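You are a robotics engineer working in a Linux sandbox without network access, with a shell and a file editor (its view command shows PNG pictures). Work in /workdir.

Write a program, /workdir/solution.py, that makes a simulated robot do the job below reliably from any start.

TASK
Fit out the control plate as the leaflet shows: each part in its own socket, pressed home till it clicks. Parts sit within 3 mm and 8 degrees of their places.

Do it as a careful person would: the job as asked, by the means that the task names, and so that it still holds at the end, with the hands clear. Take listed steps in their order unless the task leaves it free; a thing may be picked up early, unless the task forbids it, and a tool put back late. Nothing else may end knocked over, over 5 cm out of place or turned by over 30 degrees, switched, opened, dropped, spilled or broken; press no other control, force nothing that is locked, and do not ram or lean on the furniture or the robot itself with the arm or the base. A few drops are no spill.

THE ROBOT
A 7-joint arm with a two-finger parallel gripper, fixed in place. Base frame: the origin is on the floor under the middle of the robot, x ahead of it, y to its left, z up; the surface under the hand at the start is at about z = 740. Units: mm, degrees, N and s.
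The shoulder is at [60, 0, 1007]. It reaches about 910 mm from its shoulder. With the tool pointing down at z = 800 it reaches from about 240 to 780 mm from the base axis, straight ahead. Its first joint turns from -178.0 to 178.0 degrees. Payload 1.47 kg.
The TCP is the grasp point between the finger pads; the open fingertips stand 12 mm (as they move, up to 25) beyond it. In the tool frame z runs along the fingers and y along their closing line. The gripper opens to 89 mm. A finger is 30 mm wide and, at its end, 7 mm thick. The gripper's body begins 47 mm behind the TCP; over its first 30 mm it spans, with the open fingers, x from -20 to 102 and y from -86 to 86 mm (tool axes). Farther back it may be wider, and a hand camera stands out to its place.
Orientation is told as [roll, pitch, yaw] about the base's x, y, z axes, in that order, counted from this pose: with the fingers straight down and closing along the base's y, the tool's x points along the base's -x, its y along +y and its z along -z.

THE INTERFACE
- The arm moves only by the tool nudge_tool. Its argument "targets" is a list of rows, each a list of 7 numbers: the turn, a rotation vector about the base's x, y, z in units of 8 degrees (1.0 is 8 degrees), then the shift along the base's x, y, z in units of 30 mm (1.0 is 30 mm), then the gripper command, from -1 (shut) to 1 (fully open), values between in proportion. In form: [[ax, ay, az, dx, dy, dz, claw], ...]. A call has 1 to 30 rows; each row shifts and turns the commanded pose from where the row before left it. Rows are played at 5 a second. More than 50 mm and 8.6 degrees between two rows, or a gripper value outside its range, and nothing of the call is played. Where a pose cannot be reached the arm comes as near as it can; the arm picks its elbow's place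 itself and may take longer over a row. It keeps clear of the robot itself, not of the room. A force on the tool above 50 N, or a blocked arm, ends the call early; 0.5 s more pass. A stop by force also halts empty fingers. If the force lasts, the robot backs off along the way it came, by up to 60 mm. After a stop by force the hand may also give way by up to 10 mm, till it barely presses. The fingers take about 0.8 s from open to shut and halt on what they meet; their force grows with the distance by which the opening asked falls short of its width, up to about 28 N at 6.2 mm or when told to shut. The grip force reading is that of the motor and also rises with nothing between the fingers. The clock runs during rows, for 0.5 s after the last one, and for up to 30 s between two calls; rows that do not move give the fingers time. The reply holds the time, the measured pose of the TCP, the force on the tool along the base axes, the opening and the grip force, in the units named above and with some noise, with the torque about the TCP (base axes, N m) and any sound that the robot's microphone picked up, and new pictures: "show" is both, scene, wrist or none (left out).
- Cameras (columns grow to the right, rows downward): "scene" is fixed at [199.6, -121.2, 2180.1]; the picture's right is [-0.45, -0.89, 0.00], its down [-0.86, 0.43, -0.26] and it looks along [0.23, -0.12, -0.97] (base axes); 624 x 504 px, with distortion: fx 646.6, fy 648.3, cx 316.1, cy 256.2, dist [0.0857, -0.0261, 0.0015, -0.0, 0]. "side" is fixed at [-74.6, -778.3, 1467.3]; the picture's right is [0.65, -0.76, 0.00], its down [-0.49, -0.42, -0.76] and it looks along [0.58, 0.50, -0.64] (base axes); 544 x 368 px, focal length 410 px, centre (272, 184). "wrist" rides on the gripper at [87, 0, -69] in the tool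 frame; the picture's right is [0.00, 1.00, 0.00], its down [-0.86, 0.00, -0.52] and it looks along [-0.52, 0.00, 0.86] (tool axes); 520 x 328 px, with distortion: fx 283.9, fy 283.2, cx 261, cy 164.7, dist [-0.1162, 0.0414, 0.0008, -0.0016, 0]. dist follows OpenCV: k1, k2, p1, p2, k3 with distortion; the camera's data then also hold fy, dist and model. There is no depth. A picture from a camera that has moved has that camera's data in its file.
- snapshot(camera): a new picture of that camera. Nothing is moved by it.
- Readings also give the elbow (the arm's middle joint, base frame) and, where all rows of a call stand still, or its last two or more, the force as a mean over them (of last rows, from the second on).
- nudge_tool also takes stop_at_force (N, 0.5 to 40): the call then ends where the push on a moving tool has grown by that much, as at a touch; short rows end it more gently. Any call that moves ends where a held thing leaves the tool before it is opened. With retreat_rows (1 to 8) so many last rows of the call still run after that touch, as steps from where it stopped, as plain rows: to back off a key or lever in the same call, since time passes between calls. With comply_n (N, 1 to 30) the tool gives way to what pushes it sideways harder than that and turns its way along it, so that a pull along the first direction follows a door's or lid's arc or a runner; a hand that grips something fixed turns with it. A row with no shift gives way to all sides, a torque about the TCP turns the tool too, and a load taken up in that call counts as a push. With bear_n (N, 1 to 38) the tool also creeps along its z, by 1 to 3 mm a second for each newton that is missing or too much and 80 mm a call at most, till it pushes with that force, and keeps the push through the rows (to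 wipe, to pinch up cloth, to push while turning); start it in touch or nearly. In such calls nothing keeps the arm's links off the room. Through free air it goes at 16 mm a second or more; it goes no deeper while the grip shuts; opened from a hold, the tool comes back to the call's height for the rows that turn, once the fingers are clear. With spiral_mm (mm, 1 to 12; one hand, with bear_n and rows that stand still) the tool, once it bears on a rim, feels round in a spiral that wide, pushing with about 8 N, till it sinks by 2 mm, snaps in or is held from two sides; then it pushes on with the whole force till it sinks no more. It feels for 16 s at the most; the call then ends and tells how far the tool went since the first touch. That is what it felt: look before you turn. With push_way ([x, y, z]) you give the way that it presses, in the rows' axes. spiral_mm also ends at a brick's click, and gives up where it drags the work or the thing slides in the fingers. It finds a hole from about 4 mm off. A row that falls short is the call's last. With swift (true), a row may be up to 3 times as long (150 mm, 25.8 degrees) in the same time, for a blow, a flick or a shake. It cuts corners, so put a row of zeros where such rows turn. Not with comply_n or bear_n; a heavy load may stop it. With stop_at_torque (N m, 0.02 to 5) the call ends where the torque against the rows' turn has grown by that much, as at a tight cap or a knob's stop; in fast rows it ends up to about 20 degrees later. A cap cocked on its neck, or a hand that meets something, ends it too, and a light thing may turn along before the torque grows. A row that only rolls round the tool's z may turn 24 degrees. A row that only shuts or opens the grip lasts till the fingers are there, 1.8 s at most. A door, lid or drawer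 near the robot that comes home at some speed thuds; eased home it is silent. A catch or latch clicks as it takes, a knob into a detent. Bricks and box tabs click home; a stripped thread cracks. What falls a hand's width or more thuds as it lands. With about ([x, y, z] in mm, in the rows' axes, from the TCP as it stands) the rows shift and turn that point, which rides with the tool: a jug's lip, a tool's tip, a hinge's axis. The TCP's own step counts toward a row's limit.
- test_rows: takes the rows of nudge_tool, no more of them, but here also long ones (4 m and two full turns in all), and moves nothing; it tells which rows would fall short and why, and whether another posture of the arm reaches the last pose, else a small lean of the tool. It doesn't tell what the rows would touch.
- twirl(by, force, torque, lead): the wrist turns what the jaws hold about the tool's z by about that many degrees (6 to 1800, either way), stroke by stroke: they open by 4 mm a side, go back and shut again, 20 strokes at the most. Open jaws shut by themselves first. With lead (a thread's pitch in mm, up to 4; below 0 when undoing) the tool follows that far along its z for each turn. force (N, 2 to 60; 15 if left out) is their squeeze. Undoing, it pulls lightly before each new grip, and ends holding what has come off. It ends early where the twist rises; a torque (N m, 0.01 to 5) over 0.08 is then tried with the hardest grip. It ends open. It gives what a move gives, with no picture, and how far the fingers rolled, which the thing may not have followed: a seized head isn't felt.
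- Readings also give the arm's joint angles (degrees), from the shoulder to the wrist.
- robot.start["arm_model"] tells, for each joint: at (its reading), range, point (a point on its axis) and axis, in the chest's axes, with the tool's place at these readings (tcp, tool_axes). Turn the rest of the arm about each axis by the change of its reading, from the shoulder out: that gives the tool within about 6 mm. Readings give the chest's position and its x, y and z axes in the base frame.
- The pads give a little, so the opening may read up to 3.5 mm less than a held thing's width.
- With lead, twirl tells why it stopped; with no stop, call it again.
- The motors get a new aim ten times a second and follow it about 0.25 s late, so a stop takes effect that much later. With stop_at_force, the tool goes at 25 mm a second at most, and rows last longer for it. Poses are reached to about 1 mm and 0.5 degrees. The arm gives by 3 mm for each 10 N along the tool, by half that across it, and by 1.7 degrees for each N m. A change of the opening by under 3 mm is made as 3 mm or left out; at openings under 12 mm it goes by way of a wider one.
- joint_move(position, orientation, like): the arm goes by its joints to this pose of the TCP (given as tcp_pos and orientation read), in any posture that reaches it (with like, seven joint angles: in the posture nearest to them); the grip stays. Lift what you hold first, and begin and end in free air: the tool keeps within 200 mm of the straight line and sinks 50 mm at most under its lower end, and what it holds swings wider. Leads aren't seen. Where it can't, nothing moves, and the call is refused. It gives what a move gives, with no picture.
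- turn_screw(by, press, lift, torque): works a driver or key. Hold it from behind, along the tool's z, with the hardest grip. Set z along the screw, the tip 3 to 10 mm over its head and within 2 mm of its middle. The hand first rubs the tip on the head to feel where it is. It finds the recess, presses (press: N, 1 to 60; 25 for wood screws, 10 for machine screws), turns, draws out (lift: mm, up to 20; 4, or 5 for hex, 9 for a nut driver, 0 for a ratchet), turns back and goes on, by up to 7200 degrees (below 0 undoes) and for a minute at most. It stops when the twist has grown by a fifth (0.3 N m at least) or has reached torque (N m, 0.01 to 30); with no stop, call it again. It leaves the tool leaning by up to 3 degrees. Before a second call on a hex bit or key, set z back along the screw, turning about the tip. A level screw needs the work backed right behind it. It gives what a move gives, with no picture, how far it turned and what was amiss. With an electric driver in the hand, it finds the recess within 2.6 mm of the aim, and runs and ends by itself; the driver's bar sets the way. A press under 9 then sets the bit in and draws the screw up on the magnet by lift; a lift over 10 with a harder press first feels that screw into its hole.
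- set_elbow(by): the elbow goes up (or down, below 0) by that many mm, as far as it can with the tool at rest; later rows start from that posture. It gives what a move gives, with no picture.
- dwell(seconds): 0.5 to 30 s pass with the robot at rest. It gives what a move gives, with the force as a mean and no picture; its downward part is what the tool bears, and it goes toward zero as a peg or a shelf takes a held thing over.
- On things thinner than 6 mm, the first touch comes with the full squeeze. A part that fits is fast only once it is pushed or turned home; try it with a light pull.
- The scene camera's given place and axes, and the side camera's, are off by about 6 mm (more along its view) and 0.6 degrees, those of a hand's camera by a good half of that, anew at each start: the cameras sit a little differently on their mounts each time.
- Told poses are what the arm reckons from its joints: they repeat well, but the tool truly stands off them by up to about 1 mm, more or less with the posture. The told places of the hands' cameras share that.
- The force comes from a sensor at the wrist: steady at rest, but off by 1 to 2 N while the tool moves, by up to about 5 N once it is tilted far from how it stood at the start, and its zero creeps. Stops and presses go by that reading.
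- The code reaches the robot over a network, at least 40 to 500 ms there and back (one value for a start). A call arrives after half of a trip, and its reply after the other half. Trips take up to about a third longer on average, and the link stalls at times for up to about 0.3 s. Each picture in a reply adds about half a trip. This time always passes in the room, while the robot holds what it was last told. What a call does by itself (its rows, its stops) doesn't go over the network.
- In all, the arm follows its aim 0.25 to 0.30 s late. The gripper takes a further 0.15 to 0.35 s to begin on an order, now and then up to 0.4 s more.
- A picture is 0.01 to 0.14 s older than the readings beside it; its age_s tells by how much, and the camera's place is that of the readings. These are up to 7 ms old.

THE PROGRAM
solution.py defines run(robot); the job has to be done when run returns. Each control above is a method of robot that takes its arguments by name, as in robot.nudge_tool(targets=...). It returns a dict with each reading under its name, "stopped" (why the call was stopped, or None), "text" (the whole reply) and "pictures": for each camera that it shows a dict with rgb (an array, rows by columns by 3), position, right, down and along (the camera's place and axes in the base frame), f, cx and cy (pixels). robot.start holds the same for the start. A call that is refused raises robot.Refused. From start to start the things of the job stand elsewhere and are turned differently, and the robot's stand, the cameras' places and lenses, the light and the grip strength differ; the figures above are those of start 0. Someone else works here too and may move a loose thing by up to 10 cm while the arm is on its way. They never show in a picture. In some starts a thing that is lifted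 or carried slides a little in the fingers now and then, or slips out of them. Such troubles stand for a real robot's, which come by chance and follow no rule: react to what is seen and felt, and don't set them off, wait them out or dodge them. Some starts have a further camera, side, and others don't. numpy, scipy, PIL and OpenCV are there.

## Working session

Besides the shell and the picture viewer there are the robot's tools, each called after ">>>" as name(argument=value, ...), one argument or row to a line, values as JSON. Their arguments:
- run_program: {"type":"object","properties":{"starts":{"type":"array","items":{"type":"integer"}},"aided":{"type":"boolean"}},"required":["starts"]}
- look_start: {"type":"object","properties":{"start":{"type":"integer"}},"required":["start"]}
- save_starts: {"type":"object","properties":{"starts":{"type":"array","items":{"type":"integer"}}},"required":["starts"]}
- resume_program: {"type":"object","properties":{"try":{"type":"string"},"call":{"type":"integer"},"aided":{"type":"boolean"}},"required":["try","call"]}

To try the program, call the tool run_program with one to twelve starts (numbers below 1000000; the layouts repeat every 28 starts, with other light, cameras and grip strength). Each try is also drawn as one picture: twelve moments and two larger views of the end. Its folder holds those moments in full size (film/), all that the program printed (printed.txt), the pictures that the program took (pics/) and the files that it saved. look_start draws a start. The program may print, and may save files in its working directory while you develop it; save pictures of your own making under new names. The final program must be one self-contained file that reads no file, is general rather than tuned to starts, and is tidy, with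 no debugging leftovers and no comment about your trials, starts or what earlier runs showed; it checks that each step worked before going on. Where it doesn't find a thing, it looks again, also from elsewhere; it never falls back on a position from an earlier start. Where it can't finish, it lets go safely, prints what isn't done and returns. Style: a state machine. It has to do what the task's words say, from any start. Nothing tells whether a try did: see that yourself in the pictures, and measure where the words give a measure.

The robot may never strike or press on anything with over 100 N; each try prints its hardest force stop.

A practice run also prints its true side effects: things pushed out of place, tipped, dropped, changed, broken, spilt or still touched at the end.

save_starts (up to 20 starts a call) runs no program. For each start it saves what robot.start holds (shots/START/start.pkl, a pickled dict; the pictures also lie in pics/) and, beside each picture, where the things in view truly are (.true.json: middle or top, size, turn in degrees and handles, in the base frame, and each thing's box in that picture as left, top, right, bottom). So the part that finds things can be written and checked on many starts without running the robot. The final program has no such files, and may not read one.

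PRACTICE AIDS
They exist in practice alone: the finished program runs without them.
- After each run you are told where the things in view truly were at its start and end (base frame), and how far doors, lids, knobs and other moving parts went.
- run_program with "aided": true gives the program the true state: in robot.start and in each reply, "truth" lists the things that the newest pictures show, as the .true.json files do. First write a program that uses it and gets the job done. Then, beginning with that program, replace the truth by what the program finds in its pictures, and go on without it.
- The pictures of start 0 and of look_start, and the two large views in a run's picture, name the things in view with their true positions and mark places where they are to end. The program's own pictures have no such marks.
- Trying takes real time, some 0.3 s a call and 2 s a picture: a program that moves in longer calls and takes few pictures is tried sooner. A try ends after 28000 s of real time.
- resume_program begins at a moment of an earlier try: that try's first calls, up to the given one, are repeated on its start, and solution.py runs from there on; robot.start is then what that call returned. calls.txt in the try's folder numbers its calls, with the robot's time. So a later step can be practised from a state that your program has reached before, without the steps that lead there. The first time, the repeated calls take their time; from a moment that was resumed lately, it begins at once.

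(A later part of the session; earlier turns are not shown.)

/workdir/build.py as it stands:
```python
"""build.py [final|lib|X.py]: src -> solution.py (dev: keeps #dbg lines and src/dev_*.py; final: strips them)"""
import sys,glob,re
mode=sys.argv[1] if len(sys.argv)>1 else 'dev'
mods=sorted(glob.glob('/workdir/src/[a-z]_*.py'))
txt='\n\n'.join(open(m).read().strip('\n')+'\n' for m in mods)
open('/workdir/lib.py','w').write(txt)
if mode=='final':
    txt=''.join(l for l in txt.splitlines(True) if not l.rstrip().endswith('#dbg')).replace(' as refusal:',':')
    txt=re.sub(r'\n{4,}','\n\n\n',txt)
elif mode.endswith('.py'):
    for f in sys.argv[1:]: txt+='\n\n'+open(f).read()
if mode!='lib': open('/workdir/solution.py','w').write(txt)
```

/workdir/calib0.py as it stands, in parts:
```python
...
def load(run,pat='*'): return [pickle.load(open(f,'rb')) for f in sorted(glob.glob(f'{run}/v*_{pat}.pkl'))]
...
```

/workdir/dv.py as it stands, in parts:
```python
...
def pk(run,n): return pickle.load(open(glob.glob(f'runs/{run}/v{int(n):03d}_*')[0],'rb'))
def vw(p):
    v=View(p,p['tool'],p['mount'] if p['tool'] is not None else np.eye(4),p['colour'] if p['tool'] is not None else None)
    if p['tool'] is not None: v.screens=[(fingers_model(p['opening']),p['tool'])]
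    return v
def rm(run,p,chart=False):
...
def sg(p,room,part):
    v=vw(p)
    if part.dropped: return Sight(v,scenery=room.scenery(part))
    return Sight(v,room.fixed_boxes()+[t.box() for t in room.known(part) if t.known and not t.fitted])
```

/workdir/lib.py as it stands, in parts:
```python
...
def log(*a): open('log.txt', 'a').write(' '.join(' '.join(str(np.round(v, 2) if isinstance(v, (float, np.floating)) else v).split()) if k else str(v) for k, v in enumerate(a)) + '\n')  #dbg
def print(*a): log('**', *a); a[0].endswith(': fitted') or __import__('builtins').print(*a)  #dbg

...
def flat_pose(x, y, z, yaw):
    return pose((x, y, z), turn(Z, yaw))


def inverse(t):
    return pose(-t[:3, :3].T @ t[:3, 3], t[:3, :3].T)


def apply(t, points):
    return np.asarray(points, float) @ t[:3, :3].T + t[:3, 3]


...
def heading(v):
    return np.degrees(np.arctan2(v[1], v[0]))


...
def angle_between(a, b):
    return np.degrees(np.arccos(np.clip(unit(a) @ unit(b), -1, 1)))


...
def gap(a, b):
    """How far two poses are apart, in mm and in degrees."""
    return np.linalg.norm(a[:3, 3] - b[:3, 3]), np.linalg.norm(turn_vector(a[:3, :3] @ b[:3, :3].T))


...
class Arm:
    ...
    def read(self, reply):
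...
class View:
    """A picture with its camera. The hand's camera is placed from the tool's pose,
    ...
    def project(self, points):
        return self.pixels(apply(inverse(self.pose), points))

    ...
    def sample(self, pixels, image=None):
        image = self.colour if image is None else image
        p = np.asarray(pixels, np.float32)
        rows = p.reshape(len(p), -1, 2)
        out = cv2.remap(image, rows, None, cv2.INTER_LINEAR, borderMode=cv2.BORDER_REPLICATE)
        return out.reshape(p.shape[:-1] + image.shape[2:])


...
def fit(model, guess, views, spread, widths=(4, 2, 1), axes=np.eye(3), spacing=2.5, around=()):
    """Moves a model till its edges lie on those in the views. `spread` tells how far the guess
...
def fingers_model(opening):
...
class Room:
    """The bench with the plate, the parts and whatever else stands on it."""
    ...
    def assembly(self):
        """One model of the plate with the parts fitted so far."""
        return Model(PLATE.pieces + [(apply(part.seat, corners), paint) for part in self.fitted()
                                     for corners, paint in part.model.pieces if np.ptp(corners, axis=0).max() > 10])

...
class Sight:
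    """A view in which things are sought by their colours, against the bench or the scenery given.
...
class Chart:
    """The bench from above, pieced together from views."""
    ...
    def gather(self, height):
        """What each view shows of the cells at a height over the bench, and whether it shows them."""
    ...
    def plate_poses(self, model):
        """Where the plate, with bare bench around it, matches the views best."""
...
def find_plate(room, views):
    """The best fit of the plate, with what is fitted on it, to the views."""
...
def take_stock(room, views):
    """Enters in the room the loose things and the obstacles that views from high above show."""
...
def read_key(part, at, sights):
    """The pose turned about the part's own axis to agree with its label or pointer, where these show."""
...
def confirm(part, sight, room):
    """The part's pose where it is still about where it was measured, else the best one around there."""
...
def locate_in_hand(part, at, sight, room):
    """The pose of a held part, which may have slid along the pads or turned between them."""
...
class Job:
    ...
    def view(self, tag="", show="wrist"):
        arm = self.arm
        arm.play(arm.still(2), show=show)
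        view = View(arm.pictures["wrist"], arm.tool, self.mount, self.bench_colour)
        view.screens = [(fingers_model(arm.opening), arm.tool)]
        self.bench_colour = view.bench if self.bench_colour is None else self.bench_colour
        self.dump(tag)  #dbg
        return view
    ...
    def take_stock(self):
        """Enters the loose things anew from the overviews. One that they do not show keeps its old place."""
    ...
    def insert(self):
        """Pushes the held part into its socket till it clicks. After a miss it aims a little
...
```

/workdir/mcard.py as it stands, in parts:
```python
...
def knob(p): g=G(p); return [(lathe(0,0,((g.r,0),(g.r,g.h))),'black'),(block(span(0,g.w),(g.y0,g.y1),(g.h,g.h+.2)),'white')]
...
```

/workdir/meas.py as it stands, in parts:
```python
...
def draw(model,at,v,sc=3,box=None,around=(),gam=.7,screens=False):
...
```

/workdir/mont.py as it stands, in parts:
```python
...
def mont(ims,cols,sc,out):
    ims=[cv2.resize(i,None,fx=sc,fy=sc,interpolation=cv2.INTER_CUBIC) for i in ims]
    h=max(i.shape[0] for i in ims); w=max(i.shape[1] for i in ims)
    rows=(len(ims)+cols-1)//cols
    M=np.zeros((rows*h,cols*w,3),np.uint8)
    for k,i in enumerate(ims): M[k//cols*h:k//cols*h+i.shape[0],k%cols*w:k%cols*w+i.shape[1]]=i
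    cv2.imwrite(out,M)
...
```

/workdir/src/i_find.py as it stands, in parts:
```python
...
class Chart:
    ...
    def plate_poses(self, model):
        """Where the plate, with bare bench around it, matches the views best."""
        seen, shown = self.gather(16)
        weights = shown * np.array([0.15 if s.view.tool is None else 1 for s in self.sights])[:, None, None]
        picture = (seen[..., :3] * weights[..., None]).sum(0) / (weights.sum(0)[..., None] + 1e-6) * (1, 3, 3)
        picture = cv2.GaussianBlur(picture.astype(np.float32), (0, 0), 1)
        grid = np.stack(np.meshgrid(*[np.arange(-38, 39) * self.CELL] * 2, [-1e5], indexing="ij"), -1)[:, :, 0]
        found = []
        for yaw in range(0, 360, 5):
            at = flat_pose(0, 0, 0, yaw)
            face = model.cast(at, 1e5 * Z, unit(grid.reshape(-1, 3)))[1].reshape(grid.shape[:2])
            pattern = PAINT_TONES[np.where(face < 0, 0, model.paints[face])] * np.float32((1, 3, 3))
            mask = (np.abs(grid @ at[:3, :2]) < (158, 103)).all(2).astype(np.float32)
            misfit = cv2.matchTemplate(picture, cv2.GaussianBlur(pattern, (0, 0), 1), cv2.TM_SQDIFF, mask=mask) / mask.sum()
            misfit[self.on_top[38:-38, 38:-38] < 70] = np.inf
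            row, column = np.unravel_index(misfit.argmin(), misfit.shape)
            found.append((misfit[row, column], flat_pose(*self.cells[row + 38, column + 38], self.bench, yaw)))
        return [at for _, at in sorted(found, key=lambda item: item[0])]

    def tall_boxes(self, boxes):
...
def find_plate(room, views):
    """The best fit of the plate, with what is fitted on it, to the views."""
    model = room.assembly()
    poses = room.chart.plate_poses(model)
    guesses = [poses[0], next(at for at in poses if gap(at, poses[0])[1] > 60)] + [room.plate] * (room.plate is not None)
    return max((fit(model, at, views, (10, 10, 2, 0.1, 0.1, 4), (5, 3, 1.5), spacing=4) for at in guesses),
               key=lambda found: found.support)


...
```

View /tmp/m.png

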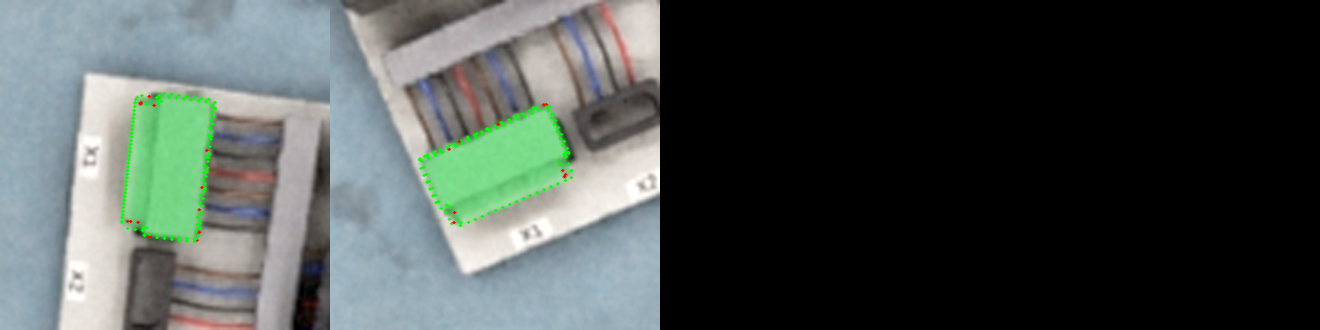

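```bash
cd /workdir && cat > tsv2.py <<'E'
# tsv2.py RUN N : re-survey from saved views N..N+7
from dv import *
run=sys.argv[1]; n0=int(sys.argv[2]); P=[pk(run,n) for n in range(n0,n0+8)]; room,part=rm(run,P[0]); V=[vw(p) for p in P]
old=room.plate; t0=time.time(); room.chart=Chart([Sight(v) for v in V],room.bench); room.plate=None
F=find_plate(room,[v for v in V if v.tool is not None]); print('plate',F.support,old is not None and gap(F.pose,old),time.time()-t0)
room.plate=F.pose if old is None else old
before={t.name:t.at for t in room.holders+room.parts}
for t in room.holders+room.parts:
    if not t.fitted: t.at=None
take_stock(room,V)
print([(t.name,None if t.at is None else (round(getattr(t,'score',0),2), before[t.name] is not None and int(gap(t.at,before[t.name])[0]))) for t in room.holders+room.parts if not t.fitted],len(room.fixtures),time.time()-t0)
E
ls runs/012_start2/v11[0-4]*; timeout 250 python3 tsv2.py 012_start2 112; timeout 200 python3 tsv2.py 012_start5 79;  timeout 200 python3 tsv2.py 012_start22 1
```

```text
runs/012_start2/v110_find_fuse-cover.pkl
runs/012_start2/v111_key_fuse-cover.pkl
runs/012_start2/v112_survey_fuse-cover.pkl
runs/012_start2/v113_survey_fuse-cover.pkl
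runs/012_start2/v114_survey_fuse-cover.pkl
plate 0.5685634684566309 (np.float64(1.034691942401917), np.float64(0.13779039607675733)) 1.4343602657318115
[('plug block', (np.float64(0.87), 1)), ('fuse cradle', (np.float64(1.1), 0)), ('fuse cover', None), ('red lens', (np.float64(0.78), 1)), ('green lens', (np.float64(0.99), 0)), ('timer knob', (np.float64(0.68), 1))] 59 2.8347179889678955
plate 0.2614123735375395 (np.float64(318.07933306930164), np.float64(178.06880183419543)) 1.2309398651123047
[('plug block', (np.float64(0.91), 3)), ('fuse cradle', (np.float64(1.13), 0)), ('green plug', None), ('brown plug', (np.float64(0.9), 3)), ('white plug', (np.float64(1.05), 2)), ('fuse 1', (np.float64(1.03), 0)), ('fuse 2', (np.float64(0.94), 0)), ('fuse cover', (np.float64(1.01), 0)), ('red lens', (np.float64(0.65), 3)), ('green lens', (np.float64(1.01), 0)), ('timer knob', (np.float64(0.78), 0))] 49 3.7490408420562744
plate 0.5241741137281498 False 1.1622562408447266
[('plug block', (np.float64(0.96), False)), ('fuse cradle', (np.float64(1.11), False)), ('control box', (np.float64(0.68), False)), ('flame card', (0, False)), ('orange relay', (np.float64(0.94), False)), ('blue relay', (np.float64(1.04), False)), ('yellow relay', (np.float64(1.03), False)), ('green plug', (np.float64(1.08), False)), ('brown plug', (np.float64(0.95), False)), ('white plug', (np.float64(1.02), False)), ('fuse 1', (np.float64(0.94), False)), ('fuse 2', (np.float64(0.93), False)), ('fuse cover', (np.float64(1.06), False)), ('red lens', (np.float64(0.97), False)), ('green lens', (np.float64(1.01), False)), ('timer knob', (np.float64(0.72), False))] 58 4.839815378189087
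```

```bash
cd /workdir && cat > /tmp/t1.py <<'E'
import sys; sys.path.insert(0,'/workdir')
from dv import *
run=sys.argv[1]; n0=int(sys.argv[2]); P=[pk(run,n) for n in range(n0,n0+8)]; room,part=rm(run,P[0]); V=[vw(p) for p in P]
old=room.plate; room.chart=Chart([Sight(v) for v in V],room.bench)
m=room.assembly(); poses=room.chart.plate_poses(m)
print([(int(gap(a,old)[0]),int(gap(a,old)[1])) for a in poses[:14]])
W=[v for v in V if v.tool is not None]
print(fit(m,old,W,(10,10,2,.1,.1,4),(5,3,1.5),spacing=4).support)
c=room.chart
seen, shown = c.gather(16)
g=np.dstack([c.cells,np.full(c.cells.shape[:2],756.)]); acc=0;wt=0
for s,sh in zip(c.sights,shown):
    w=sh[...,None]*(0.15 if s.view.tool is None else 1); acc=acc+s.view.sample(s.view.project(g),s.view.rgb)*w; wt=wt+w
im=(acc/(wt+1e-6)).astype(np.uint8)[:,:,::-1].copy(); im[c.top==0]//=2
cv2.imwrite('/tmp/m.png',cv2.resize(im[::-1,::-1],None,fx=2.5,fy=2.5))
E
timeout 100 python3 /tmp/t1.py 012_start5 79
```

```text
[(317, 3), (311, 8), (314, 176), (323, 6), (312, 13), (318, 1), (325, 11), (314, 171), (322, 18), (317, 173), (317, 16), (314, 166), (307, 21), (311, 178)]
0.6976622220969152
```

View /tmp/m.png

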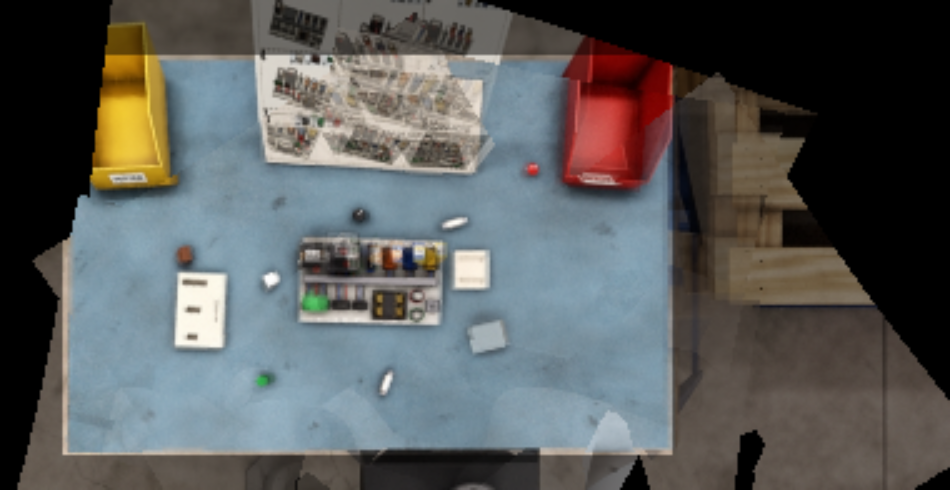

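```bash
cd /workdir && python3 - <<'E'
s=open('src/i_find.py').read()
s=s.replace('''            misfit = cv2.matchTemplate(picture, cv2.GaussianBlur(pattern, (0, 0), 1), cv2.TM_SQDIFF, mask=mask) / mask.sum()
            misfit[self.on_top[38:-38, 38:-38] < 70] = np.inf
            row, column = np.unravel_index(misfit.argmin(), misfit.shape)
            found.append((misfit[row, column], flat_pose(*self.cells[row + 38, column + 38], self.bench, yaw)))
        return [at for _, at in sorted(found, key=lambda item: item[0])]
''','''            match = cv2.matchTemplate(picture, cv2.GaussianBlur(pattern, (0, 0), 1), cv2.TM_CCOEFF_NORMED, mask=mask)
            match[(self.on_top[38:-38, 38:-38] < 70) | ~(match < 1)] = -1
            for _ in range(2):
                _, best, _, (column, row) = cv2.minMaxLoc(match)
                found.append((best, flat_pose(*self.cells[row + 38, column + 38], self.bench, yaw)))
                cv2.circle(match, (column, row), 20, -1, -1)
        self.found = sorted(found, key=lambda item: -item[0])  #dbg
        return [at for _, at in sorted(found, key=lambda item: -item[0])]
''')
s=s.replace('''    poses = room.chart.plate_poses(model)
    guesses = [poses[0], next(at for at in poses if gap(at, poses[0])[1] > 60)] + [room.plate] * (room.plate is not None)
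''','''    guesses = [room.plate] * (room.plate is not None)
    for at in room.chart.plate_poses(model):
        if len(guesses) < 4 and all(np.greater(gap(at, other), (20, 10)).any() for other in guesses):
            guesses.append(at)
''')
open('src/i_find.py','w').write(s)
E
python3 build.py
cat > /tmp/t2.py <<'E'
import sys; sys.path.insert(0,'/workdir')
from dv import *
for run,n0 in (('012_start5',79),('012_start5',1),('012_start2',112),('012_start2',1),('012_start22',1)):
    P=[pk(run,n) for n in range(n0,n0+8)]; room,part=rm(run,P[0]); V=[vw(p) for p in P]
    old=pk(run,16)['plate']; room.chart=Chart([Sight(v) for v in V],room.bench); room.plate=None
    F=find_plate(room,[v for v in V if v.tool is not None])
    fo=room.chart.found
    print(run,n0,round(F.support,2),np.round(gap(F.pose,old),1),'true %.2f'%max(s for s,a in fo if gap(a,old)[0]<20 and gap(a,old)[1]<10),'flip %.2f'%max([s for s,a in fo if gap(a,old)[0]<60 and gap(a,old)[1]>100]+[0]),'else %.2f'%max(s for s,a in fo if gap(a,old)[0]>100))
for run in ('011_start10','011_start16','011_start2','011_start23'):
    P=load('runs/'+run)[:8]; V=[]
    for p in P:
        v=View(p,p['tool'])
        if p['tool'] is not None: v.screens=[(fingers_model(p['opening']),p['tool'])]
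        V.append(v)
    room=Room(None); room.chart=Chart([Sight(v) for v in V],740.); F=find_plate(room,[v for v in V if v.tool is not None]); old=F.pose; fo=room.chart.found
    print(run,round(F.support,2),old[:2,3],'true %.2f'%max(s for s,a in fo if gap(a,old)[0]<20 and gap(a,old)[1]<10),'flip %.2f'%max([s for s,a in fo if gap(a,old)[0]<60 and gap(a,old)[1]>100]+[0]),'else %.2f'%max(s for s,a in fo if gap(a,old)[0]>100))
E
timeout 300 python3 /tmp/t2.py
```

```text
012_start5 79 0.7 [0.4 0. ] true 0.64 flip 0.40 else 0.51
012_start5 1 0.67 [9.6 0.2] true 0.77 flip 0.00 else 0.51
012_start2 112 0.57 [1.  0.1] true 0.72 flip 0.37 else 0.42
012_start2 1 0.6 [7.3 0.2] true 0.80 flip 0.42 else 0.52
012_start22 1 0.52 [4.9 0.3] true 0.82 flip 0.35 else 0.52
011_start10 0.62 [ 544.01 -191.1 ] true 0.79 flip 0.00 else 0.50
011_start16 0.59 [593.87 -88.91] true 0.79 flip 0.36 else 0.51
011_start2 0.59 [ 402.31 -197.7 ] true 0.79 flip 0.42 else 0.52
011_start23 0.63 [ 536.89 -199.77] true 0.80 flip 0.26 else 0.53
```

>>> run_program(
  starts=[22,2,5,16],
  aided=true,
)

```text
start 22: the program ran to its end; ended at 1268 s after 744 calls; force stops 0; side effects: none; picture: runs/013_start22/film.png
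truly, at the start (base frame, mm): control plate middle [561.0, -39.0, 762.0], turned -90.0 degrees; control box middle [304.0, 252.0, 767.0], turned 157.0 degrees; orange relay middle [296.0, -398.0, 751.0], turned -51.0 degrees; blue relay middle [452.0, -215.0, 751.0], turned 10.0 degrees; yellow relay middle [388.0, -295.0, 751.0], turned -28.0 degrees; flame card middle [552.0, 187.0, 770.0], turned -72.0 degrees; green terminal plug middle [690.0, 97.0, 748.0], turned 135.0 degrees; brown terminal plug middle [664.0, 215.0, 748.0], turned 119.0 degrees; white terminal plug middle [353.0, 127.0, 748.0], turned -120.0 degrees; ceramic fuse middle [392.0, -117.0, 747.0], turned -177.0 degrees; ceramic fuse middle [414.0, -39.0, 747.0], turned 36.0 degrees; fuse cover middle [353.0, -501.0, 753.0], turned -78.0 degrees; red lamp lens middle [465.0, -525.0, 749.0], turned -111.0 degrees; green lamp lens middle [411.0, 202.0, 749.0], turned 94.0 degrees; timer knob middle [458.0, 377.0, 749.0], turned -58.0 degrees; fuse cradle middle [560.0, -295.0, 744.0], turned -90.0 degrees
truly, at the end (base frame, mm): control plate middle [561.0, -38.0, 762.0], turned -90.0 degrees; control box middle [607.0, 19.0, 781.0], turned -90.0 degrees; orange relay middle [607.0, -77.0, 777.0], turned -90.0 degrees; blue relay middle [607.0, -118.0, 777.0], turned -90.0 degrees; yellow relay middle [607.0, -158.0, 777.0], turned -90.0 degrees; flame card middle [607.0, -38.0, 779.0], turned -90.0 degrees; green terminal plug middle [389.0, 361.0, 754.0], turned -161.0 degrees; brown terminal plug middle [511.0, 20.0, 767.0], turned -90.0 degrees; white terminal plug middle [511.0, -19.0, 767.0], turned -90.0 degrees; ceramic fuse middle [500.0, -78.0, 770.0], turned 90.0 degrees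; ceramic fuse middle [525.0, -77.0, 769.0], turned -90.0 degrees; fuse cover middle [513.0, -77.0, 769.0], turned -90.0 degrees; red lamp lens middle [533.0, -132.0, 768.0], turned -162.0 degrees; green lamp lens middle [495.0, -132.0, 768.0], turned -14.0 degrees; timer knob middle [514.0, -163.0, 769.0], turned -94.0 degrees; plug block middle [542.0, 218.0, 746.0], turned -72.0 degrees
green plug: not gripped as meant
green plug: things have shifted
green plug: things have shifted
green plug: things have shifted
green plug: things have shifted
green plug: things have shifted
green plug: things have shifted
green plug: things have shifted
green plug: things have shifted
green plug: things have shifted
green plug: things have shifted
green plug: things have shifted
green plug: things have shifted
green plug: things have shifted
green plug: things have shifted
green plug: things have shifted
green plug: things have shifted
green plug: things have shifted
green plug: things have shifted
green plug: things have shifted
green plug: things have shifted
green plug: things have shifted
green plug: things have shifted
green plug: things have shifted
fuse 1: no way to take it
fuse 1: no way to take it
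fuse 2: stayed on the rim of its socket
not done: green plug

start 2: the program ran to its end; ended at 1738 s after 987 calls; force stops 0; side effects: none; picture: runs/013_start2/film.png
truly, at the start (base frame, mm): control plate middle [403.0, -191.0, 762.0], turned -8.0 degrees; control box middle [656.0, -47.0, 767.0], turned 54.0 degrees; orange relay middle [572.0, -36.0, 751.0], turned -15.0 degrees; blue relay middle [628.0, -143.0, 751.0], turned -135.0 degrees; yellow relay middle [549.0, -500.0, 751.0], turned -55.0 degrees; flame card middle [563.0, 88.0, 770.0], turned -87.0 degrees; green terminal plug middle [504.0, -35.0, 748.0], turned -16.0 degrees; brown terminal plug middle [692.0, 57.0, 748.0], turned 165.0 degrees; white terminal plug middle [685.0, 209.0, 748.0], turned -39.0 degrees; ceramic fuse middle [431.0, -505.0, 747.0], turned -36.0 degrees; ceramic fuse middle [679.0, -248.0, 747.0], turned -172.0 degrees; fuse cover middle [354.0, -376.0, 753.0], turned -138.0 degrees; red lamp lens middle [717.0, -502.0, 749.0], turned -32.0 degrees; green lamp lens middle [624.0, -246.0, 749.0], turned 98.0 degrees; timer knob middle [414.0, 218.0, 749.0], turned 128.0 degrees; fuse cradle middle [560.0, -395.0, 744.0], turned -90.0 degrees
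truly, at the end (base frame, mm): control plate middle [403.0, -191.0, 762.0], turned -8.0 degrees; control box middle [352.0, -137.0, 781.0], turned -8.0 degrees; orange relay middle [447.0, -151.0, 777.0], turned -8.0 degrees; blue relay middle [487.0, -157.0, 777.0], turned -8.0 degrees; yellow relay middle [528.0, -163.0, 777.0], turned -8.0 degrees; flame card middle [408.0, -145.0, 779.0], turned -8.0 degrees; green terminal plug middle [592.0, -56.0, 748.0], turned 70.0 degrees; brown terminal plug middle [338.0, -232.0, 767.0], turned -8.0 degrees; white terminal plug middle [376.0, -237.0, 767.0], turned -8.0 degrees; ceramic fuse middle [433.0, -256.0, 769.0], turned -8.0 degrees; ceramic fuse middle [437.0, -231.0, 769.0], turned -8.0 degrees; fuse cover middle [434.0, -244.0, 769.0], turned -8.0 degrees; red lamp lens middle [492.0, -232.0, 768.0], turned -87.0 degrees; green lamp lens middle [486.0, -270.0, 768.0], turned 97.0 degrees; timer knob middle [519.0, -255.0, 769.0], turned -10.0 degrees; plug block middle [561.0, 121.0, 746.0], turned -87.0 degrees
control box: has moved
green plug: slipped out of the fingers
green plug: things have shifted
green plug: things have shifted
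green plug: things have shifted
green plug: things have shifted
green plug: things have shifted
green plug: things have shifted
green plug: things have shifted
green plug: things have shifted
green plug: things have shifted
green plug: things have shifted
green plug: things have shifted
green plug: things have shifted
green plug: things have shifted
green plug: things have shifted
green plug: things have shifted
green plug: things have shifted
green plug: things have shifted
green plug: things have shifted
green plug: things have shifted
green plug: things have shifted
green plug: things have shifted
green plug: things have shifted
green plug: things have shifted
brown plug: things have shifted
white plug: not where it was
fuse 2: stayed on the rim of its socket
red lens: slid in the fingers
red lens: stayed on the rim of its socket
red lens: stayed on the rim of its socket
red lens: stayed on the rim of its socket
red lens: stayed on the rim of its socket
red lens: stayed on the rim of its socket
red lens: does not go into its socket
red lens: things have shifted
red lens: things have shifted
not done: green plug

start 5: the program ran to its end; ended at 1807 s after 907 calls; force stops 0; side effects: none; picture: runs/013_start5/film.png
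truly, at the start (base frame, mm): control plate middle [536.0, 206.0, 762.0], turned -91.0 degrees; control box middle [334.0, 293.0, 767.0], turned -84.0 degrees; orange relay middle [380.0, -122.0, 751.0], turned 121.0 degrees; blue relay middle [482.0, -99.0, 751.0], turned -175.0 degrees; yellow relay middle [527.0, -228.0, 751.0], turned 27.0 degrees; flame card middle [477.0, 514.0, 770.0], turned -93.0 degrees; green terminal plug middle [672.0, 305.0, 748.0], turned 149.0 degrees; brown terminal plug middle [591.0, 579.0, 748.0], turned 11.0 degrees; white terminal plug middle [541.0, 403.0, 748.0], turned -155.0 degrees; ceramic fuse middle [331.0, 172.0, 747.0], turned -20.0 degrees; ceramic fuse middle [655.0, 38.0, 747.0], turned -75.0 degrees; fuse cover middle [426.0, -28.0, 753.0], turned 103.0 degrees; red lamp lens middle [761.0, -119.0, 749.0], turned 33.0 degrees; green lamp lens middle [336.0, 424.0, 749.0], turned 151.0 degrees; timer knob middle [669.0, 230.0, 749.0], turned -134.0 degrees; fuse cradle middle [560.0, 5.0, 744.0], turned -90.0 degrees
truly, at the end (base frame, mm): control plate middle [536.0, 206.0, 762.0], turned -91.0 degrees; control box middle [342.0, 288.0, 767.0], turned -77.0 degrees; orange relay middle [581.0, 167.0, 777.0], turned -91.0 degrees; blue relay middle [570.0, -125.0, 760.0], turned 166.0 degrees; yellow relay middle [579.0, 85.0, 777.0], turned -91.0 degrees; flame card middle [477.0, 514.0, 770.0], turned -93.0 degrees; green terminal plug middle [489.0, 316.0, 767.0], turned -91.0 degrees; brown terminal plug middle [488.0, 266.0, 767.0], turned -91.0 degrees; white terminal plug middle [487.0, 227.0, 768.0], turned -92.0 degrees; ceramic fuse middle [475.0, 169.0, 770.0], turned 89.0 degrees; ceramic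 fuse middle [500.0, 168.0, 769.0], turned 89.0 degrees; fuse cover middle [487.0, 169.0, 769.0], turned -91.0 degrees; red lamp lens middle [761.0, -119.0, 749.0], turned 33.0 degrees; green lamp lens middle [468.0, 114.0, 768.0], turned -169.0 degrees; timer knob middle [486.0, 83.0, 769.0], turned -97.0 degrees; fuse cradle middle [560.0, 5.0, 744.0], turned -90.0 degrees
fted
flame card: things have shifted
flame card: things have shifted
flame card: things have shifted
flame card: things have shifted
flame card: things have shifted
flame card: things have shifted
flame card: things have shifted
flame card: things have shifted
flame card: things have shifted
flame card: things have shifted
flame card: things have shifted
flame card: things have shifted
flame card: things have shifted
flame card: things have shifted
flame card: things have shifted
flame card: things have shifted
flame card: things have shifted
flame card: things have shifted
flame card: things have shifted
orange relay: no room for the hand
blue relay: slipped out of the fingers
blue relay: things have shifted
blue relay: things have shifted
blue relay: things have shifted
blue relay: things have shifted
blue relay: things have shifted
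blue relay: things have shifted
blue relay: things have shifted
blue relay: things have shifted
blue relay: things have shifted
blue relay: things have shifted
blue relay: things have shifted
blue relay: things have shifted
blue relay: things have shifted
blue relay: things have shifted
blue relay: things have shifted
blue relay: things have shifted
blue relay: things have shifted
blue relay: things have shifted
blue relay: things have shifted
blue relay: things have shifted
blue relay: things have shifted
blue relay: things have shifted
blue relay: things have shifted
yellow relay: things have shifted
green plug: has moved
brown plug: no room for the hand
red lens: the fingers met something
red lens: no way to its place
red lens: no way to its place
red lens: no way to its place
red lens: no way to its place
red lens: no way to its place
red lens: no way to its place
red lens: no way to its place
red lens: no way to its place
red lens: no way to its place
red lens: no way to its place
red lens: no way to its place
red lens: no way to its place
red lens: no way to its place
red lens: no way to its place
red lens: no way to its place
red lens: no way to its place
red lens: no way to its place
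red lens: no way to its place
red lens: no way to its place
red lens: no way to its place
red lens: no way to its place
red lens: no way to its place
red lens: no way to its place
green lens: cannot be looked at
green lens: not found
timer knob: stayed on the rim of its socket
timer knob: slid in the fingers
timer knob: stayed on the rim of its socket
timer knob: slid in the fingers
not done: control box, flame card, blue relay, red lens

start 16: the program ran to its end; ended at 1408 s after 722 calls; force stops 0; side effects: none; picture: runs/013_start16/film.png
truly, at the start (base frame, mm): control plate middle [590.0, -90.0, 762.0], turned -90.0 degrees; control box middle [542.0, 119.0, 767.0], turned 44.0 degrees; orange relay middle [513.0, -446.0, 751.0], turned 171.0 degrees; blue relay middle [452.0, -43.0, 751.0], turned -49.0 degrees; yellow relay middle [667.0, -511.0, 751.0], turned 64.0 degrees; flame card middle [602.0, 205.0, 770.0], turned -84.0 degrees; green terminal plug middle [419.0, 311.0, 748.0], turned 82.0 degrees; brown terminal plug middle [445.0, 169.0, 748.0], turned -81.0 degrees; white terminal plug middle [355.0, 162.0, 748.0], turned -59.0 degrees; ceramic fuse middle [624.0, -277.0, 747.0], turned 4.0 degrees; ceramic fuse middle [451.0, -311.0, 747.0], turned 109.0 degrees; fuse cover middle [691.0, -374.0, 753.0], turned 111.0 degrees; red lamp lens middle [709.0, -170.0, 749.0], turned 176.0 degrees; green lamp lens middle [428.0, 90.0, 749.0], turned 150.0 degrees; timer knob middle [658.0, 327.0, 749.0], turned 86.0 degrees; fuse cradle middle [585.0, -346.0, 744.0], turned -81.0 degrees
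truly, at the end (base frame, mm): control plate middle [590.0, -90.0, 762.0], turned -90.0 degrees; control box middle [636.0, -32.0, 781.0], turned -90.0 degrees; orange relay middle [465.0, -424.0, 751.0], turned 170.0 degrees; blue relay middle [636.0, -169.0, 777.0], turned -90.0 degrees; yellow relay middle [636.0, -210.0, 777.0], turned -90.0 degrees; flame card middle [636.0, -89.0, 779.0], turned -90.0 degrees; green terminal plug middle [540.0, 18.0, 767.0], turned -90.0 degrees; brown terminal plug middle [540.0, -32.0, 767.0], turned -90.0 degrees; white terminal plug middle [540.0, -70.0, 767.0], turned -90.0 degrees; ceramic fuse middle [530.0, -129.0, 770.0], turned -90.0 degrees; ceramic fuse middle [555.0, -128.0, 769.0], turned 90.0 degrees; fuse cover middle [542.0, -129.0, 769.0], turned 90.0 degrees; red lamp lens middle [562.0, -184.0, 768.0], turned 99.0 degrees; green lamp lens middle [524.0, -184.0, 768.0], turned 42.0 degrees; timer knob middle [543.0, -215.0, 769.0], turned -93.0 degrees; plug block middle [598.0, 238.0, 746.0], turned -84.0 degrees
orange relay: no way to its place
orange relay: no way to its place
orange relay: no way to its place
orange relay: no way to its place
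orange relay: no way to its place
orange relay: no way to its place
orange relay: no way to its place
orange relay: no way to its place
orange relay: no way to its place
orange relay: no way to its place
orange relay: no way to its place
orange relay: no way to its place
orange relay: no way to its place
orange relay: no way to its place
orange relay: no way to its place
orange relay: no way to its place
orange relay: no way to its place
orange relay: no way to its place
orange relay: no way to its place
orange relay: no way to its place
orange relay: no way to its place
orange relay: no way to its place
orange relay: no way to its place
orange relay: no way to its place
white plug: stayed on the rim of its socket
not done: orange relay
```

```bash
cd /workdir && cat > lg.sh <<'E'
#!/bin/bash
# lg.sh RUN pattern before after [nth]
grep -n -- "$2" runs/$1/log.txt | sed -n "${5:-1}p" | cut -d: -f1 | { read n; sed -n "$((n>$3?n-$3:1)),$((n+$4))p" runs/$1/log.txt | cut -c1-170; }
E
chmod +x lg.sh; ./lg.sh 013_start22 "not gripped" 26 26; echo ======; ./lg.sh 013_start5 "things have shifted" 12 16; echo =====; ./lg.sh 013_start16 "no way to its" 14 8
```

```text
   route 40 [[-135.0, 130.0], [-135.0, 130.0], [-334.0, -215.0]]
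   v 44 held
   held [-0.37 0.28 0.71 0.07 -0.9 0.13] 0.63 0.87
484 #285 SET_DOWN green plug
   set [-0.42 0.58 -0.52] [ 1.5 2. -1.1]
493 #290 PLAN green plug
   move [335. 285. 748.] -30 71.0 51.0 71.0 (60, array([345., 295.]))
493 #290 APPROACH green plug
   v 45 approach
   found [0.48 1.98 0.09] 0.4 up [ 0. 1. -0.] 0.73 0.74 rival -1.47 key 
503 #297 GRASP green plug
   grip [0.04 0.18 0.29] 50.8 27.7 [-1.4 -2.4 -0.3]
512 #302 CARRY green plug
   route 130 [[-345.0, -206.0], [-312.0, -219.0]]
   v 46 held
   held [-0.29 -0.06 0.26 0.36 -0.3 -0.1 ] 0.75 0.85
524 #310 SET_DOWN green plug
   set [ 0.01 0.01 -1. ] [ 1.2 3.8 -3.6]
533 #315 PLAN green plug
   move [345. 295. 740.] 0 36.0 16.0 28.0 fit
533 #315 APPROACH green plug
   HOP OFF [ 46. -5.17 0. 136.55 -0. 48.62 55. ] [ 37.2 -5.3 8.9 136.7 0.8 48.4 54.6]
   v 47 approach
   found [-0.22 0.12 -0.03] 0.22 up [-0. 0. 1.] 0.69 0.81 rival -1.5 key 
545 #323 GRASP green plug
   grip [ 0.33 0.38 -0.19] 0.0 22.8 [ 0. 0.2 -0.4]
** green plug: not gripped as meant
561 #332 FIND green plug
   v 48 find
   found [42.53 66.26 0.15] 179.94 up [-0. 0. -1.] 0.55 0.88 rival -0.11 key 
   v 49 key
   found [ 1.4 -0.41 0.22] 179.91 up [-0. -0. 1.] 0.74 0.79 rival -0.16 key 
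  noticed white plug [0.68 0.41 0. ] 0.95
  noticed fuse 1 [21.89 74.95 0. ] 0.73
  noticed fuse 2 [-0.66 -3.87 0. ] 0.73
  noticed green lens [ 0.53 -1.93 0. ] 0.83
573 #340 PLAN green plug
   move [389. 361. 741.] 0 36.0 16.0 28.0 fit
573 #340 APPROACH green plug
   v 50 approach
   found [ 0.48 0.07 -0.1 ] 0.1 up [-0. -0. 1.] 0.71 0.84 rival -1.55 key 
  noticed white plug [0.48 0.42 0. ] 0.95
  noticed green lens [ 1.15 -0.84 0. ] 0.84
  noticed timer knob [0.3 0.22 0. ] 0.85
** green plug: things have shifted
580 #343 PLAN green plug
   move [389. 361. 740.] 0 36.0 16.0 28.0 fit
580 #343 APPROACH green plug
   v 51 approach
   found [-0.29 -0.07 -0.23] 0.18 up [-0. -0. 1.] 0.69 0.85 rival -1.54 key 
  noticed white plug [-0.25 -0.48 0. ] 0.95
  noticed green lens [-0.15 0.02 0. ] 0.84
  noticed timer knob [-0.03 -0.04 0. ] 0.86
======
   found [ 7.12 -5.73 -0.04] 6.44 up [ 0.01 -0. 1. ] 0.72 0.75 rival -0.5 key 
   v 18 key
   found [ 0.02 -0.02 0.48] 0.15 up [ 0.01 -0. 1. ] 0.79 0.69 rival -0.53 key 
  noticed fuse 2 [ 0.87 -0.2 0. ] 0.85
  noticed fuse cover [-0.18 7.99 0. ] 0.78
121 #53 PLAN control box
   move [342. 287. 741.] 0 76.0 56.0 64.0 fit
121 #53 APPROACH control box
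   v 19 approach
   found [-0.09 0.16 0.26] 0.39 up [ 0.01 -0. 1. ] 0.83 0.65 rival -1.48 key 
  noticed fuse 2 [-0.58 -0.89 0. ] 0.74
  noticed green lens [ 1.43 -0.3 0. ] 0.86
** control box: things have shifted
127 #56 PLAN control box
   move [342. 288. 741.] 0 76.0 56.0 64.0 fit
127 #56 APPROACH control box
   v 20 approach
   found [ 0.2 -0.21 -0.2 ] 0.2 up [ 0. -0. 1.] 0.82 0.65 rival -1.47 key 
  noticed fuse 2 [0.16 0.01 0. ] 0.75
  noticed green lens [ 0.36 -0.4 0. ] 0.85
** control box: things have shifted
131 #58 PLAN control box
   move [342. 288. 741.] 0 76.0 56.0 64.0 fit
131 #58 APPROACH control box
   v 21 approach
   found [-0.2 0.22 0.06] 0.16 up [-0. -0. 1.] 0.82 0.66 rival -1.48 key 
  noticed fuse 2 [-0.19 0.13 0. ] 0.75
  noticed green lens [-0.33 0.16 0. ] 0.86
** control box: things have shifted
=====
   v 26 held
   held [-0.28 0.1 0.44 0.02 -0.12 -0.16] 0.68 0.78
  noticed fuse 2 [-68.61 -86.87 0. ] 0.73
225 #109 SET_DOWN orange relay
   set [-0.28 0.36 0.27] [-0.1 -0.6 0.8]
236 #114 PLAN orange relay
   move [ 445. -421. 752.] -30 48.0 28.0 48.0 (60, array([ 465., -425.]))
236 #114 APPROACH orange relay
   v 27 approach
   found [ 0.54 0.54 -0.1 ] 0.06 up [ 1. -0. 0.] 0.75 0.82 rival -1.57 key 0.34
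246 #120 GRASP orange relay
   grip [-0.01 -0.36 0.14] 28.1 20.7 [-0.2 -0.3 0.1]
263 #129 CARRY orange relay
   NO ROUTE
** orange relay: no way to its place
263 #129 CARRY orange relay
   NO ROUTE
** orange relay: no way to its place
263 #129 CARRY orange relay
   NO ROUTE
** orange relay: no way to its place
263 #129 CARRY orange relay
   NO ROUTE
```

```bash
cd /workdir && sed -n 14,40p runs/013_start5/log.txt | cut -c1-150; echo ======; ./lg.sh 013_start2 "red lens: slid" 16 40
```

```text
   v 12 plate
   v 13 plate
   v 14 plate
   calib 6 [ 0.65 3.16 -3.15 -0.29 0.04 -0.02] [535.94 206.26 740.54] -91.48 0.77
   stock flame card:0.00
75 #32 CHOOSE 
75 #32 FIND control box
   v 15 find
   found [1.09 1.32 0.11] 3.51 up [ 0.01 -0. 1. ] 0.8 0.77 rival -0.56 key 
86 #35 PLAN control box
   move [334. 293. 741.] 0 76.0 56.0 64.0 fit
86 #35 APPROACH control box
   v 16 approach
   found [0.25 0.46 0.35] 0.25 up [ 0. -0. 1.] 0.85 0.64 rival -1.49 key 
92 #38 GRASP control box
   grip [ 0.29 -0.11 -0.05] 56.1 27.8 [ 0. -0.1 0.2]
103 #43 CARRY control box
   route 70 [[-81.0, -204.0], [-58.0, 46.0]]
   ~ 105.1 None stopped in row 4: the held thing left the tool; the commande [335.1 293.8 860.2]
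105 #44 LOST control box
   lost after 3.7 height 70.03 on plate [ -82.32 -203.03 119.66] 0.0
** control box: slipped out of the fingers
109 #46 FIND control box
   v 17 find
   found [ 7.12 -5.73 -0.04] 6.44 up [ 0.01 -0. 1. ] 0.72 0.75 rival -0.5 key 
   v 18 key
   found [ 0.02 -0.02 0.48] 0.15 up [ 0.01 -0. 1. ] 0.79 0.69 rival -0.53 key 
======
** fuse cover: fitted
1065 #639 CHOOSE fuse cover
1065 #639 FIND red lens
   v 106 find
   found [-0.91 0.71 -0.06] 180.0 up [-0. -0. -1.] 0.88 0.79 rival -0.13 key 
1072 #644 PLAN red lens
   move [ 717. -502. 759.] -30 42.0 22.0 42.0 (60, array([ 427., -384.]))
1072 #644 APPROACH red lens
   v 107 approach
   found [-3.02 0.44 -0.7 ] 1.39 up [ 0. 0. -1.] 0.63 0.77 rival -1.4 key 
1084 #647 GRASP red lens
   grip [-0.47 -0.44 -0.85] 21.6 27.8 [-0.1 1.1 1.3]
1094 #653 CARRY red lens
   route 40 [[335.0, -261.0], [185.0, -261.0], [41.0, -195.0]]
   v 108 held
   held [-3.87 0.11 7.25 -0.04 -6.37 0.02] 0.56 0.74
** red lens: slid in the fingers
1105 #658 CARRY red lens
   v 109 held
   held [ 0.47 0.04 -0.63 -0.02 0.06 -0.01] 0.58 0.71
1108 #660 SET_DOWN red lens
   set [-0.19 0.4 -4.3 ] [0.2 0.8 3.8]
1119 #666 PLAN red lens
   move [ 427. -384. 751.] 65 42.0 22.0 42.0 (-25, array([ 435., -380.]))
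1119 #666 APPROACH red lens
   v 110 approach
   found [-1.09 1.43 -0.13] 1.43 up [-1. -0. -0.] 0.63 0.84 rival -1.47 key 
1141 #673 GRASP red lens
   grip [ 0.48 0.37 -0.51] 21.6 28.3 [-0.5 1.2 1.2]
1155 #682 CARRY red lens
   route 40 [[78.0, -168.0], [72.0, -192.0]]
   v 111 held
   held [-3.35 -0.09 0.08 -0.16 5.1 0.12] 0.52 0.37
1164 #686 SET_DOWN red lens
   set [-0.14 0.51 2.33] [-0.3 1.3 1.6]
1175 #693 PLAN red lens
   move [ 435. -380. 740.] 0 42.0 22.0 26.0 fit
1175 #693 APPROACH red lens
   v 112 approach
   found [-2.18 1.78 0.45] 0.83 up [-0. -0. 1.] 0.73 0.61 rival -1.35 key 
1184 #699 GRASP red lens
   grip [-0.02 0.02 -0.08] 21.6 28.0 [0. 1.4 1.2]
1193 #704 CARRY red lens
   route 70 [[57.0, -181.0], [94.0, -28.0]]
   v 113 held
   held [-0.35 0.18 -1.38 -0.06 2.41 0.01] 0.7 0.74
   plate [0.07 0.09 0.04] 0.12 0.61 1144
1198 #708 INSERT red lens
   ready [ 0.32 -0.27 11.2 ] aim [-0.26 0.14 0. ]
   pushed [ 0.02 0.23 11.1 ] [-0.4 1.9 1.9] 0
** red lens: stayed on the rim of its socket
1210 #716 CARRY red lens
   v 114 held
   held [ 0.06 0.16 -0.83 0.16 -0.2 -0.01] 0.69 0.56
   plate [-0.13 -0.01 -0.02] 0.11 0.6 1143
1212 #718 INSERT red lens
   ready [ 0.75 -1.12 11.79] aim [-0.31 -0.56 0. ]
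```

```bash
cd /workdir && ./lg.sh 013_start5 "red lens: the fingers met" 12 24; echo ======; ./lg.sh 013_start5 "timer knob: stayed" 18 60 | grep -v "^   v "
```

```text
   seen 0.45 0.16 0.71 0.95 True
** fuse cover: fitted
1444 #735 CHOOSE fuse cover
1444 #735 FIND red lens
   v 152 find
   found [ 0. 0.64 -0.04] 3.1 up [-0. 0. 1.] 0.72 0.91 rival -0.01 key 
1458 #742 PLAN red lens
   move [ 760. -119. 740.] 0 42.0 22.0 26.0 fit
1458 #742 APPROACH red lens
   v 153 approach
   found [0.29 0.06 0.13] 0.93 up [-0. 0. 1.] 0.85 0.76 rival -1.61 key 
1465 #745 GRASP red lens
** red lens: the fingers met something
1472 #748 FIND red lens
   v 154 find
   found [-0.24 -0.12 -0.05] 2.31 up [-0. 0. 1.] 0.72 0.89 rival -0.01 key 
   v 155 key
   found [ 0.42 -0.17 0.25] 1.82 up [-0. -0. 1.] 0.79 0.83 rival 0.08 key 
1499 #761 PLAN red lens
   move [ 761. -119. 741.] 0 42.0 22.0 26.0 fit
1499 #761 APPROACH red lens
   v 156 approach
   found [-0.15 0.3 0.06] 1.11 up [-0. 0. 1.] 0.86 0.76 rival -1.62 key 
1518 #770 GRASP red lens
   grip [-0.05 -0.13 -0.11] 21.6 27.7 [ 0.4 -0.2 0.1]
1533 #777 CARRY red lens
   NO ROUTE
** red lens: no way to its place
1533 #777 CARRY red lens
   NO ROUTE
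** red lens: no way to its place
1533 #777 CARRY red lens
   NO ROUTE
** red lens: no way to its place
1533 #777 CARRY red lens
   NO ROUTE
** red lens: no way to its place
======
1644 #826 FIND timer knob
   found [ 1.12 -0.37 0.07] 3.99 up [0. 0. 1.] 0.82 0.8 rival -0.11 key 
1652 #831 PLAN timer knob
   move [669. 229. 741.] 0 43.4 23.4 27.4 fit
1652 #831 APPROACH timer knob
   found [-0.14 -0.05 0.13] 3.53 up [ 0. -0. 1.] 0.86 0.8 rival -1.66 key 
1666 #837 GRASP timer knob
   grip [ 0.22 0.32 -0.33] 23.1 27.7 [ 0.4 -0.5 0. ]
1681 #845 CARRY timer knob
   route 70 [[-28.0, 132.0], [125.0, -47.0]]
   held [ 0.58 0.46 -1.04 0.3 -1.01 0.01] 0.65 0.81
   plate [0.23 0.83 0.09] 0.17 0.58 697
1689 #850 INSERT timer knob
   ready [-0.07 0.55 12.47] aim [-0.29 -0.06 0. ]
   pushed [0.13 0.65 8.37] [-1.6 0. 0.3] 0
** timer knob: stayed on the rim of its socket
1704 #858 CARRY timer knob
   held [-1.69 0.06 -1.93 -0.17 7.17 0.18] 0.59 0.82
   plate [ 0.02 -0.1 -0.11] 0.19 0.57 700
** timer knob: slid in the fingers
1707 #860 CARRY timer knob
   held [-2.52 -0.05 1.56 0.05 6.09 0.08] 0.66 0.86
   plate [ 0.2 0.17 -0.03] 0.17 0.58 731
1711 #862 INSERT timer knob
   ready [-0.38 -0.69 11.49] aim [-0.43 -0.74 0. ]
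   pushed [ 0.22 -0.59 8.89] [-1.2 0. 0.6] 0
** timer knob: stayed on the rim of its socket
1721 #867 CARRY timer knob
   held [-1.87 0.03 -2.04 0.03 8.02 -0.02] 0.54 0.84
   plate [ 0.06 -0.3 0.01] 0.14 0.57 769
** timer knob: slid in the fingers
1724 #869 CARRY timer knob
   held [-0.18 0.03 -0.03 -0.23 0.67 0.15] 0.53 0.87
   plate [-0.01 0.2 -0.08] 0.1 0.58 858
1727 #871 INSERT timer knob
   ready [ 0.47 0.03 11.61] aim [ 0.4 -0.07 0. ]
   ~ 1736.5 None stopped in row 10: it sank and bears again, or is held from [485.6 74.8 788.2]
   spiral [-1.23 -3.87 3.01] [1.4 0.1 0.4] stopped in row 10: it sank and bears again, or is held from two sides; the commanded pose is now the measured one
   pushed [-1.23 -3.87 3.01] [1.4 0.1 0.4] 0
   again [-1.23 -3.87 3.01] [ 0.2 -0.4 -0.2] 0
1747 #878 CHECK timer knob
   seen 1.23 0.49 0.73 0.95 False
1751 #880 PRESS timer knob
   ~ 1766.3 snap  [486.9 83.6 802.8]
   pressed [0.49 0.38 0.82] [-5.4 -1.6 19.7] 1
1768 #887 CHECK timer knob
   seen 0.62 1.24 0.82 0.94 True
** timer knob: fitted
1772 #889 CHOOSE timer knob
1772 #889 INSPECT timer knob
   inspect orange relay 0.04 0.27 0.81 0.58
   inspect yellow relay -0.13 0.32 0.8 0.63
   inspect green plug 0.04 0.23 0.77 0.72
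   inspect brown plug 0.21 0.5 0.69 0.75
   inspect white plug 0.81 4.09 0.75 0.76
   inspect fuse cover 0.51 0.93 0.77 0.9
   inspect green lens 0.33 0.23 0.76 0.68
   inspect timer knob 0.07 1.76 0.83 0.79
** not done: control box, flame card, blue relay, red lens
```

```bash
cd /workdir && cat > /tmp/t3.py <<'E'
import sys; sys.path.insert(0,'/workdir')
from dv import *
ims=[]
for f in sorted(glob.glob('runs/013_*/v*timer-knob.pkl')):
    p=pickle.load(open(f,'rb')); run=f.split('/')[1]
    if p['tag'] not in('approach','held','check'): continue
    room,part=rm(run,p); v=vw(p); t=[t for t in p['truth'] if t['name']=='timer knob']
    if p['tag']=='approach': at=confirm(part,sg(p,room,part),room).pose
    elif p['tag']=='held': v.light=.3; at=locate_in_hand(part,p['tool']@inverse(p['hand']),Sight(v),room).pose
    else: at=p['seat']
    at2=read_key(part,at,[Sight(v)])
    print(run[4:],f.split('/')[2][:12],apply(at,part.model.middle),'yaw %.1f key %.1f tilt %.1f'%(heading(at[:3,0]),heading(at2[:3,0]),angle_between(at[:3,2],Z)),[(x['centre'],x['yaw'],x['tilt']) for x in t])
    c=v.project(apply(at,part.model.middle)).astype(int); box=np.r_[c-40,c+40]
    ims.append(draw(part.model,at2,v,2.7,box,gam=.55))
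mont(ims,6,1,'/tmp/m.png')
E
timeout 300 python3 /tmp/t3.py
```

```text
start16 v086_approac [658.2  327.85 749.35] yaw 89.7 key 89.8 tilt 0.2 [([658.0, 327.0, 749.0], 86.0, 0)]
start16 v087_held_ti [ 542.55 -213.94  785.53] yaw -90.3 key -89.6 tilt 0.7 [([543.0, -214.0, 785.0], -94.0, 0)]
start16 v088_check_t [ 543.04 -214.17  769.07] yaw -90.0 key -90.6 tilt 0.1 [([543.0, -215.0, 769.0], -93.0, 0)]
start2 v144_approac [413.56 217.95 749.19] yaw 129.9 key 129.9 tilt 0.0 [([414.0, 218.0, 749.0], 128.0, 0)]
start2 v145_held_ti [ 519.94 -254.36  787.94] yaw -8.1 key -4.2 tilt 1.8 [([518.0, -255.0, 786.0], -10.0, 0)]
start2 v146_check_t [ 519.1  -254.68  769.01] yaw -8.3 key -7.6 tilt 0.1 [([519.0, -255.0, 769.0], -10.0, 0)]
start22 v119_approac [458.25 376.04 749.11] yaw -53.8 key -53.7 tilt 0.0 [([458.0, 377.0, 749.0], -58.0, 0)]
start22 v120_held_ti [ 512.65 -162.67  785.57] yaw -90.4 key -166.6 tilt 1.5 [([513.0, -163.0, 785.0], -94.0, 0)]
start22 v121_check_t [ 513.56 -162.76  768.83] yaw -90.0 key -91.2 tilt 0.1 [([514.0, -163.0, 769.0], -94.0, 0)]
start5 v170_approac [668.58 229.28 749.39] yaw -130.5 key -130.5 tilt 0.0 [([669.0, 230.0, 749.0], -134.0, 0)]
start5 v171_held_ti [485.97  82.55 786.03] yaw -91.2 key -89.4 tilt 0.8 [([486.0, 83.0, 785.0], -94.0, 0)]
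start5 v172_held_ti [486.5   82.07 787.03] yaw -91.5 key -92.6 tilt 7.4 [([487.0, 84.0, 785.0], -95.0, 11)]
start5 v173_held_ti [486.23  84.05 784.21] yaw -91.8 key -90.0 tilt 6.0 [([486.0, 85.0, 783.0], -96.0, 4)]
start5 v174_held_ti [486.92  82.36 787.35] yaw -91.6 key -91.6 tilt 8.5 [([487.0, 85.0, 785.0], -96.0, 8)]
start5 v175_held_ti [485.87  83.08 785.16] yaw -91.7 key -91.7 tilt 0.8 [([486.0, 86.0, 784.0], -97.0, 1)]
start5 v176_check_t [486.39  83.22 769.1 ] yaw -91.5 key -87.3 tilt 0.1 [([486.0, 82.0, 770.0], -97.0, 0)]
start5 v177_check_t [486.39  83.22 769.1 ] yaw -91.5 key -97.6 tilt 0.1 [([486.0, 83.0, 769.0], -97.0, 0)]
```

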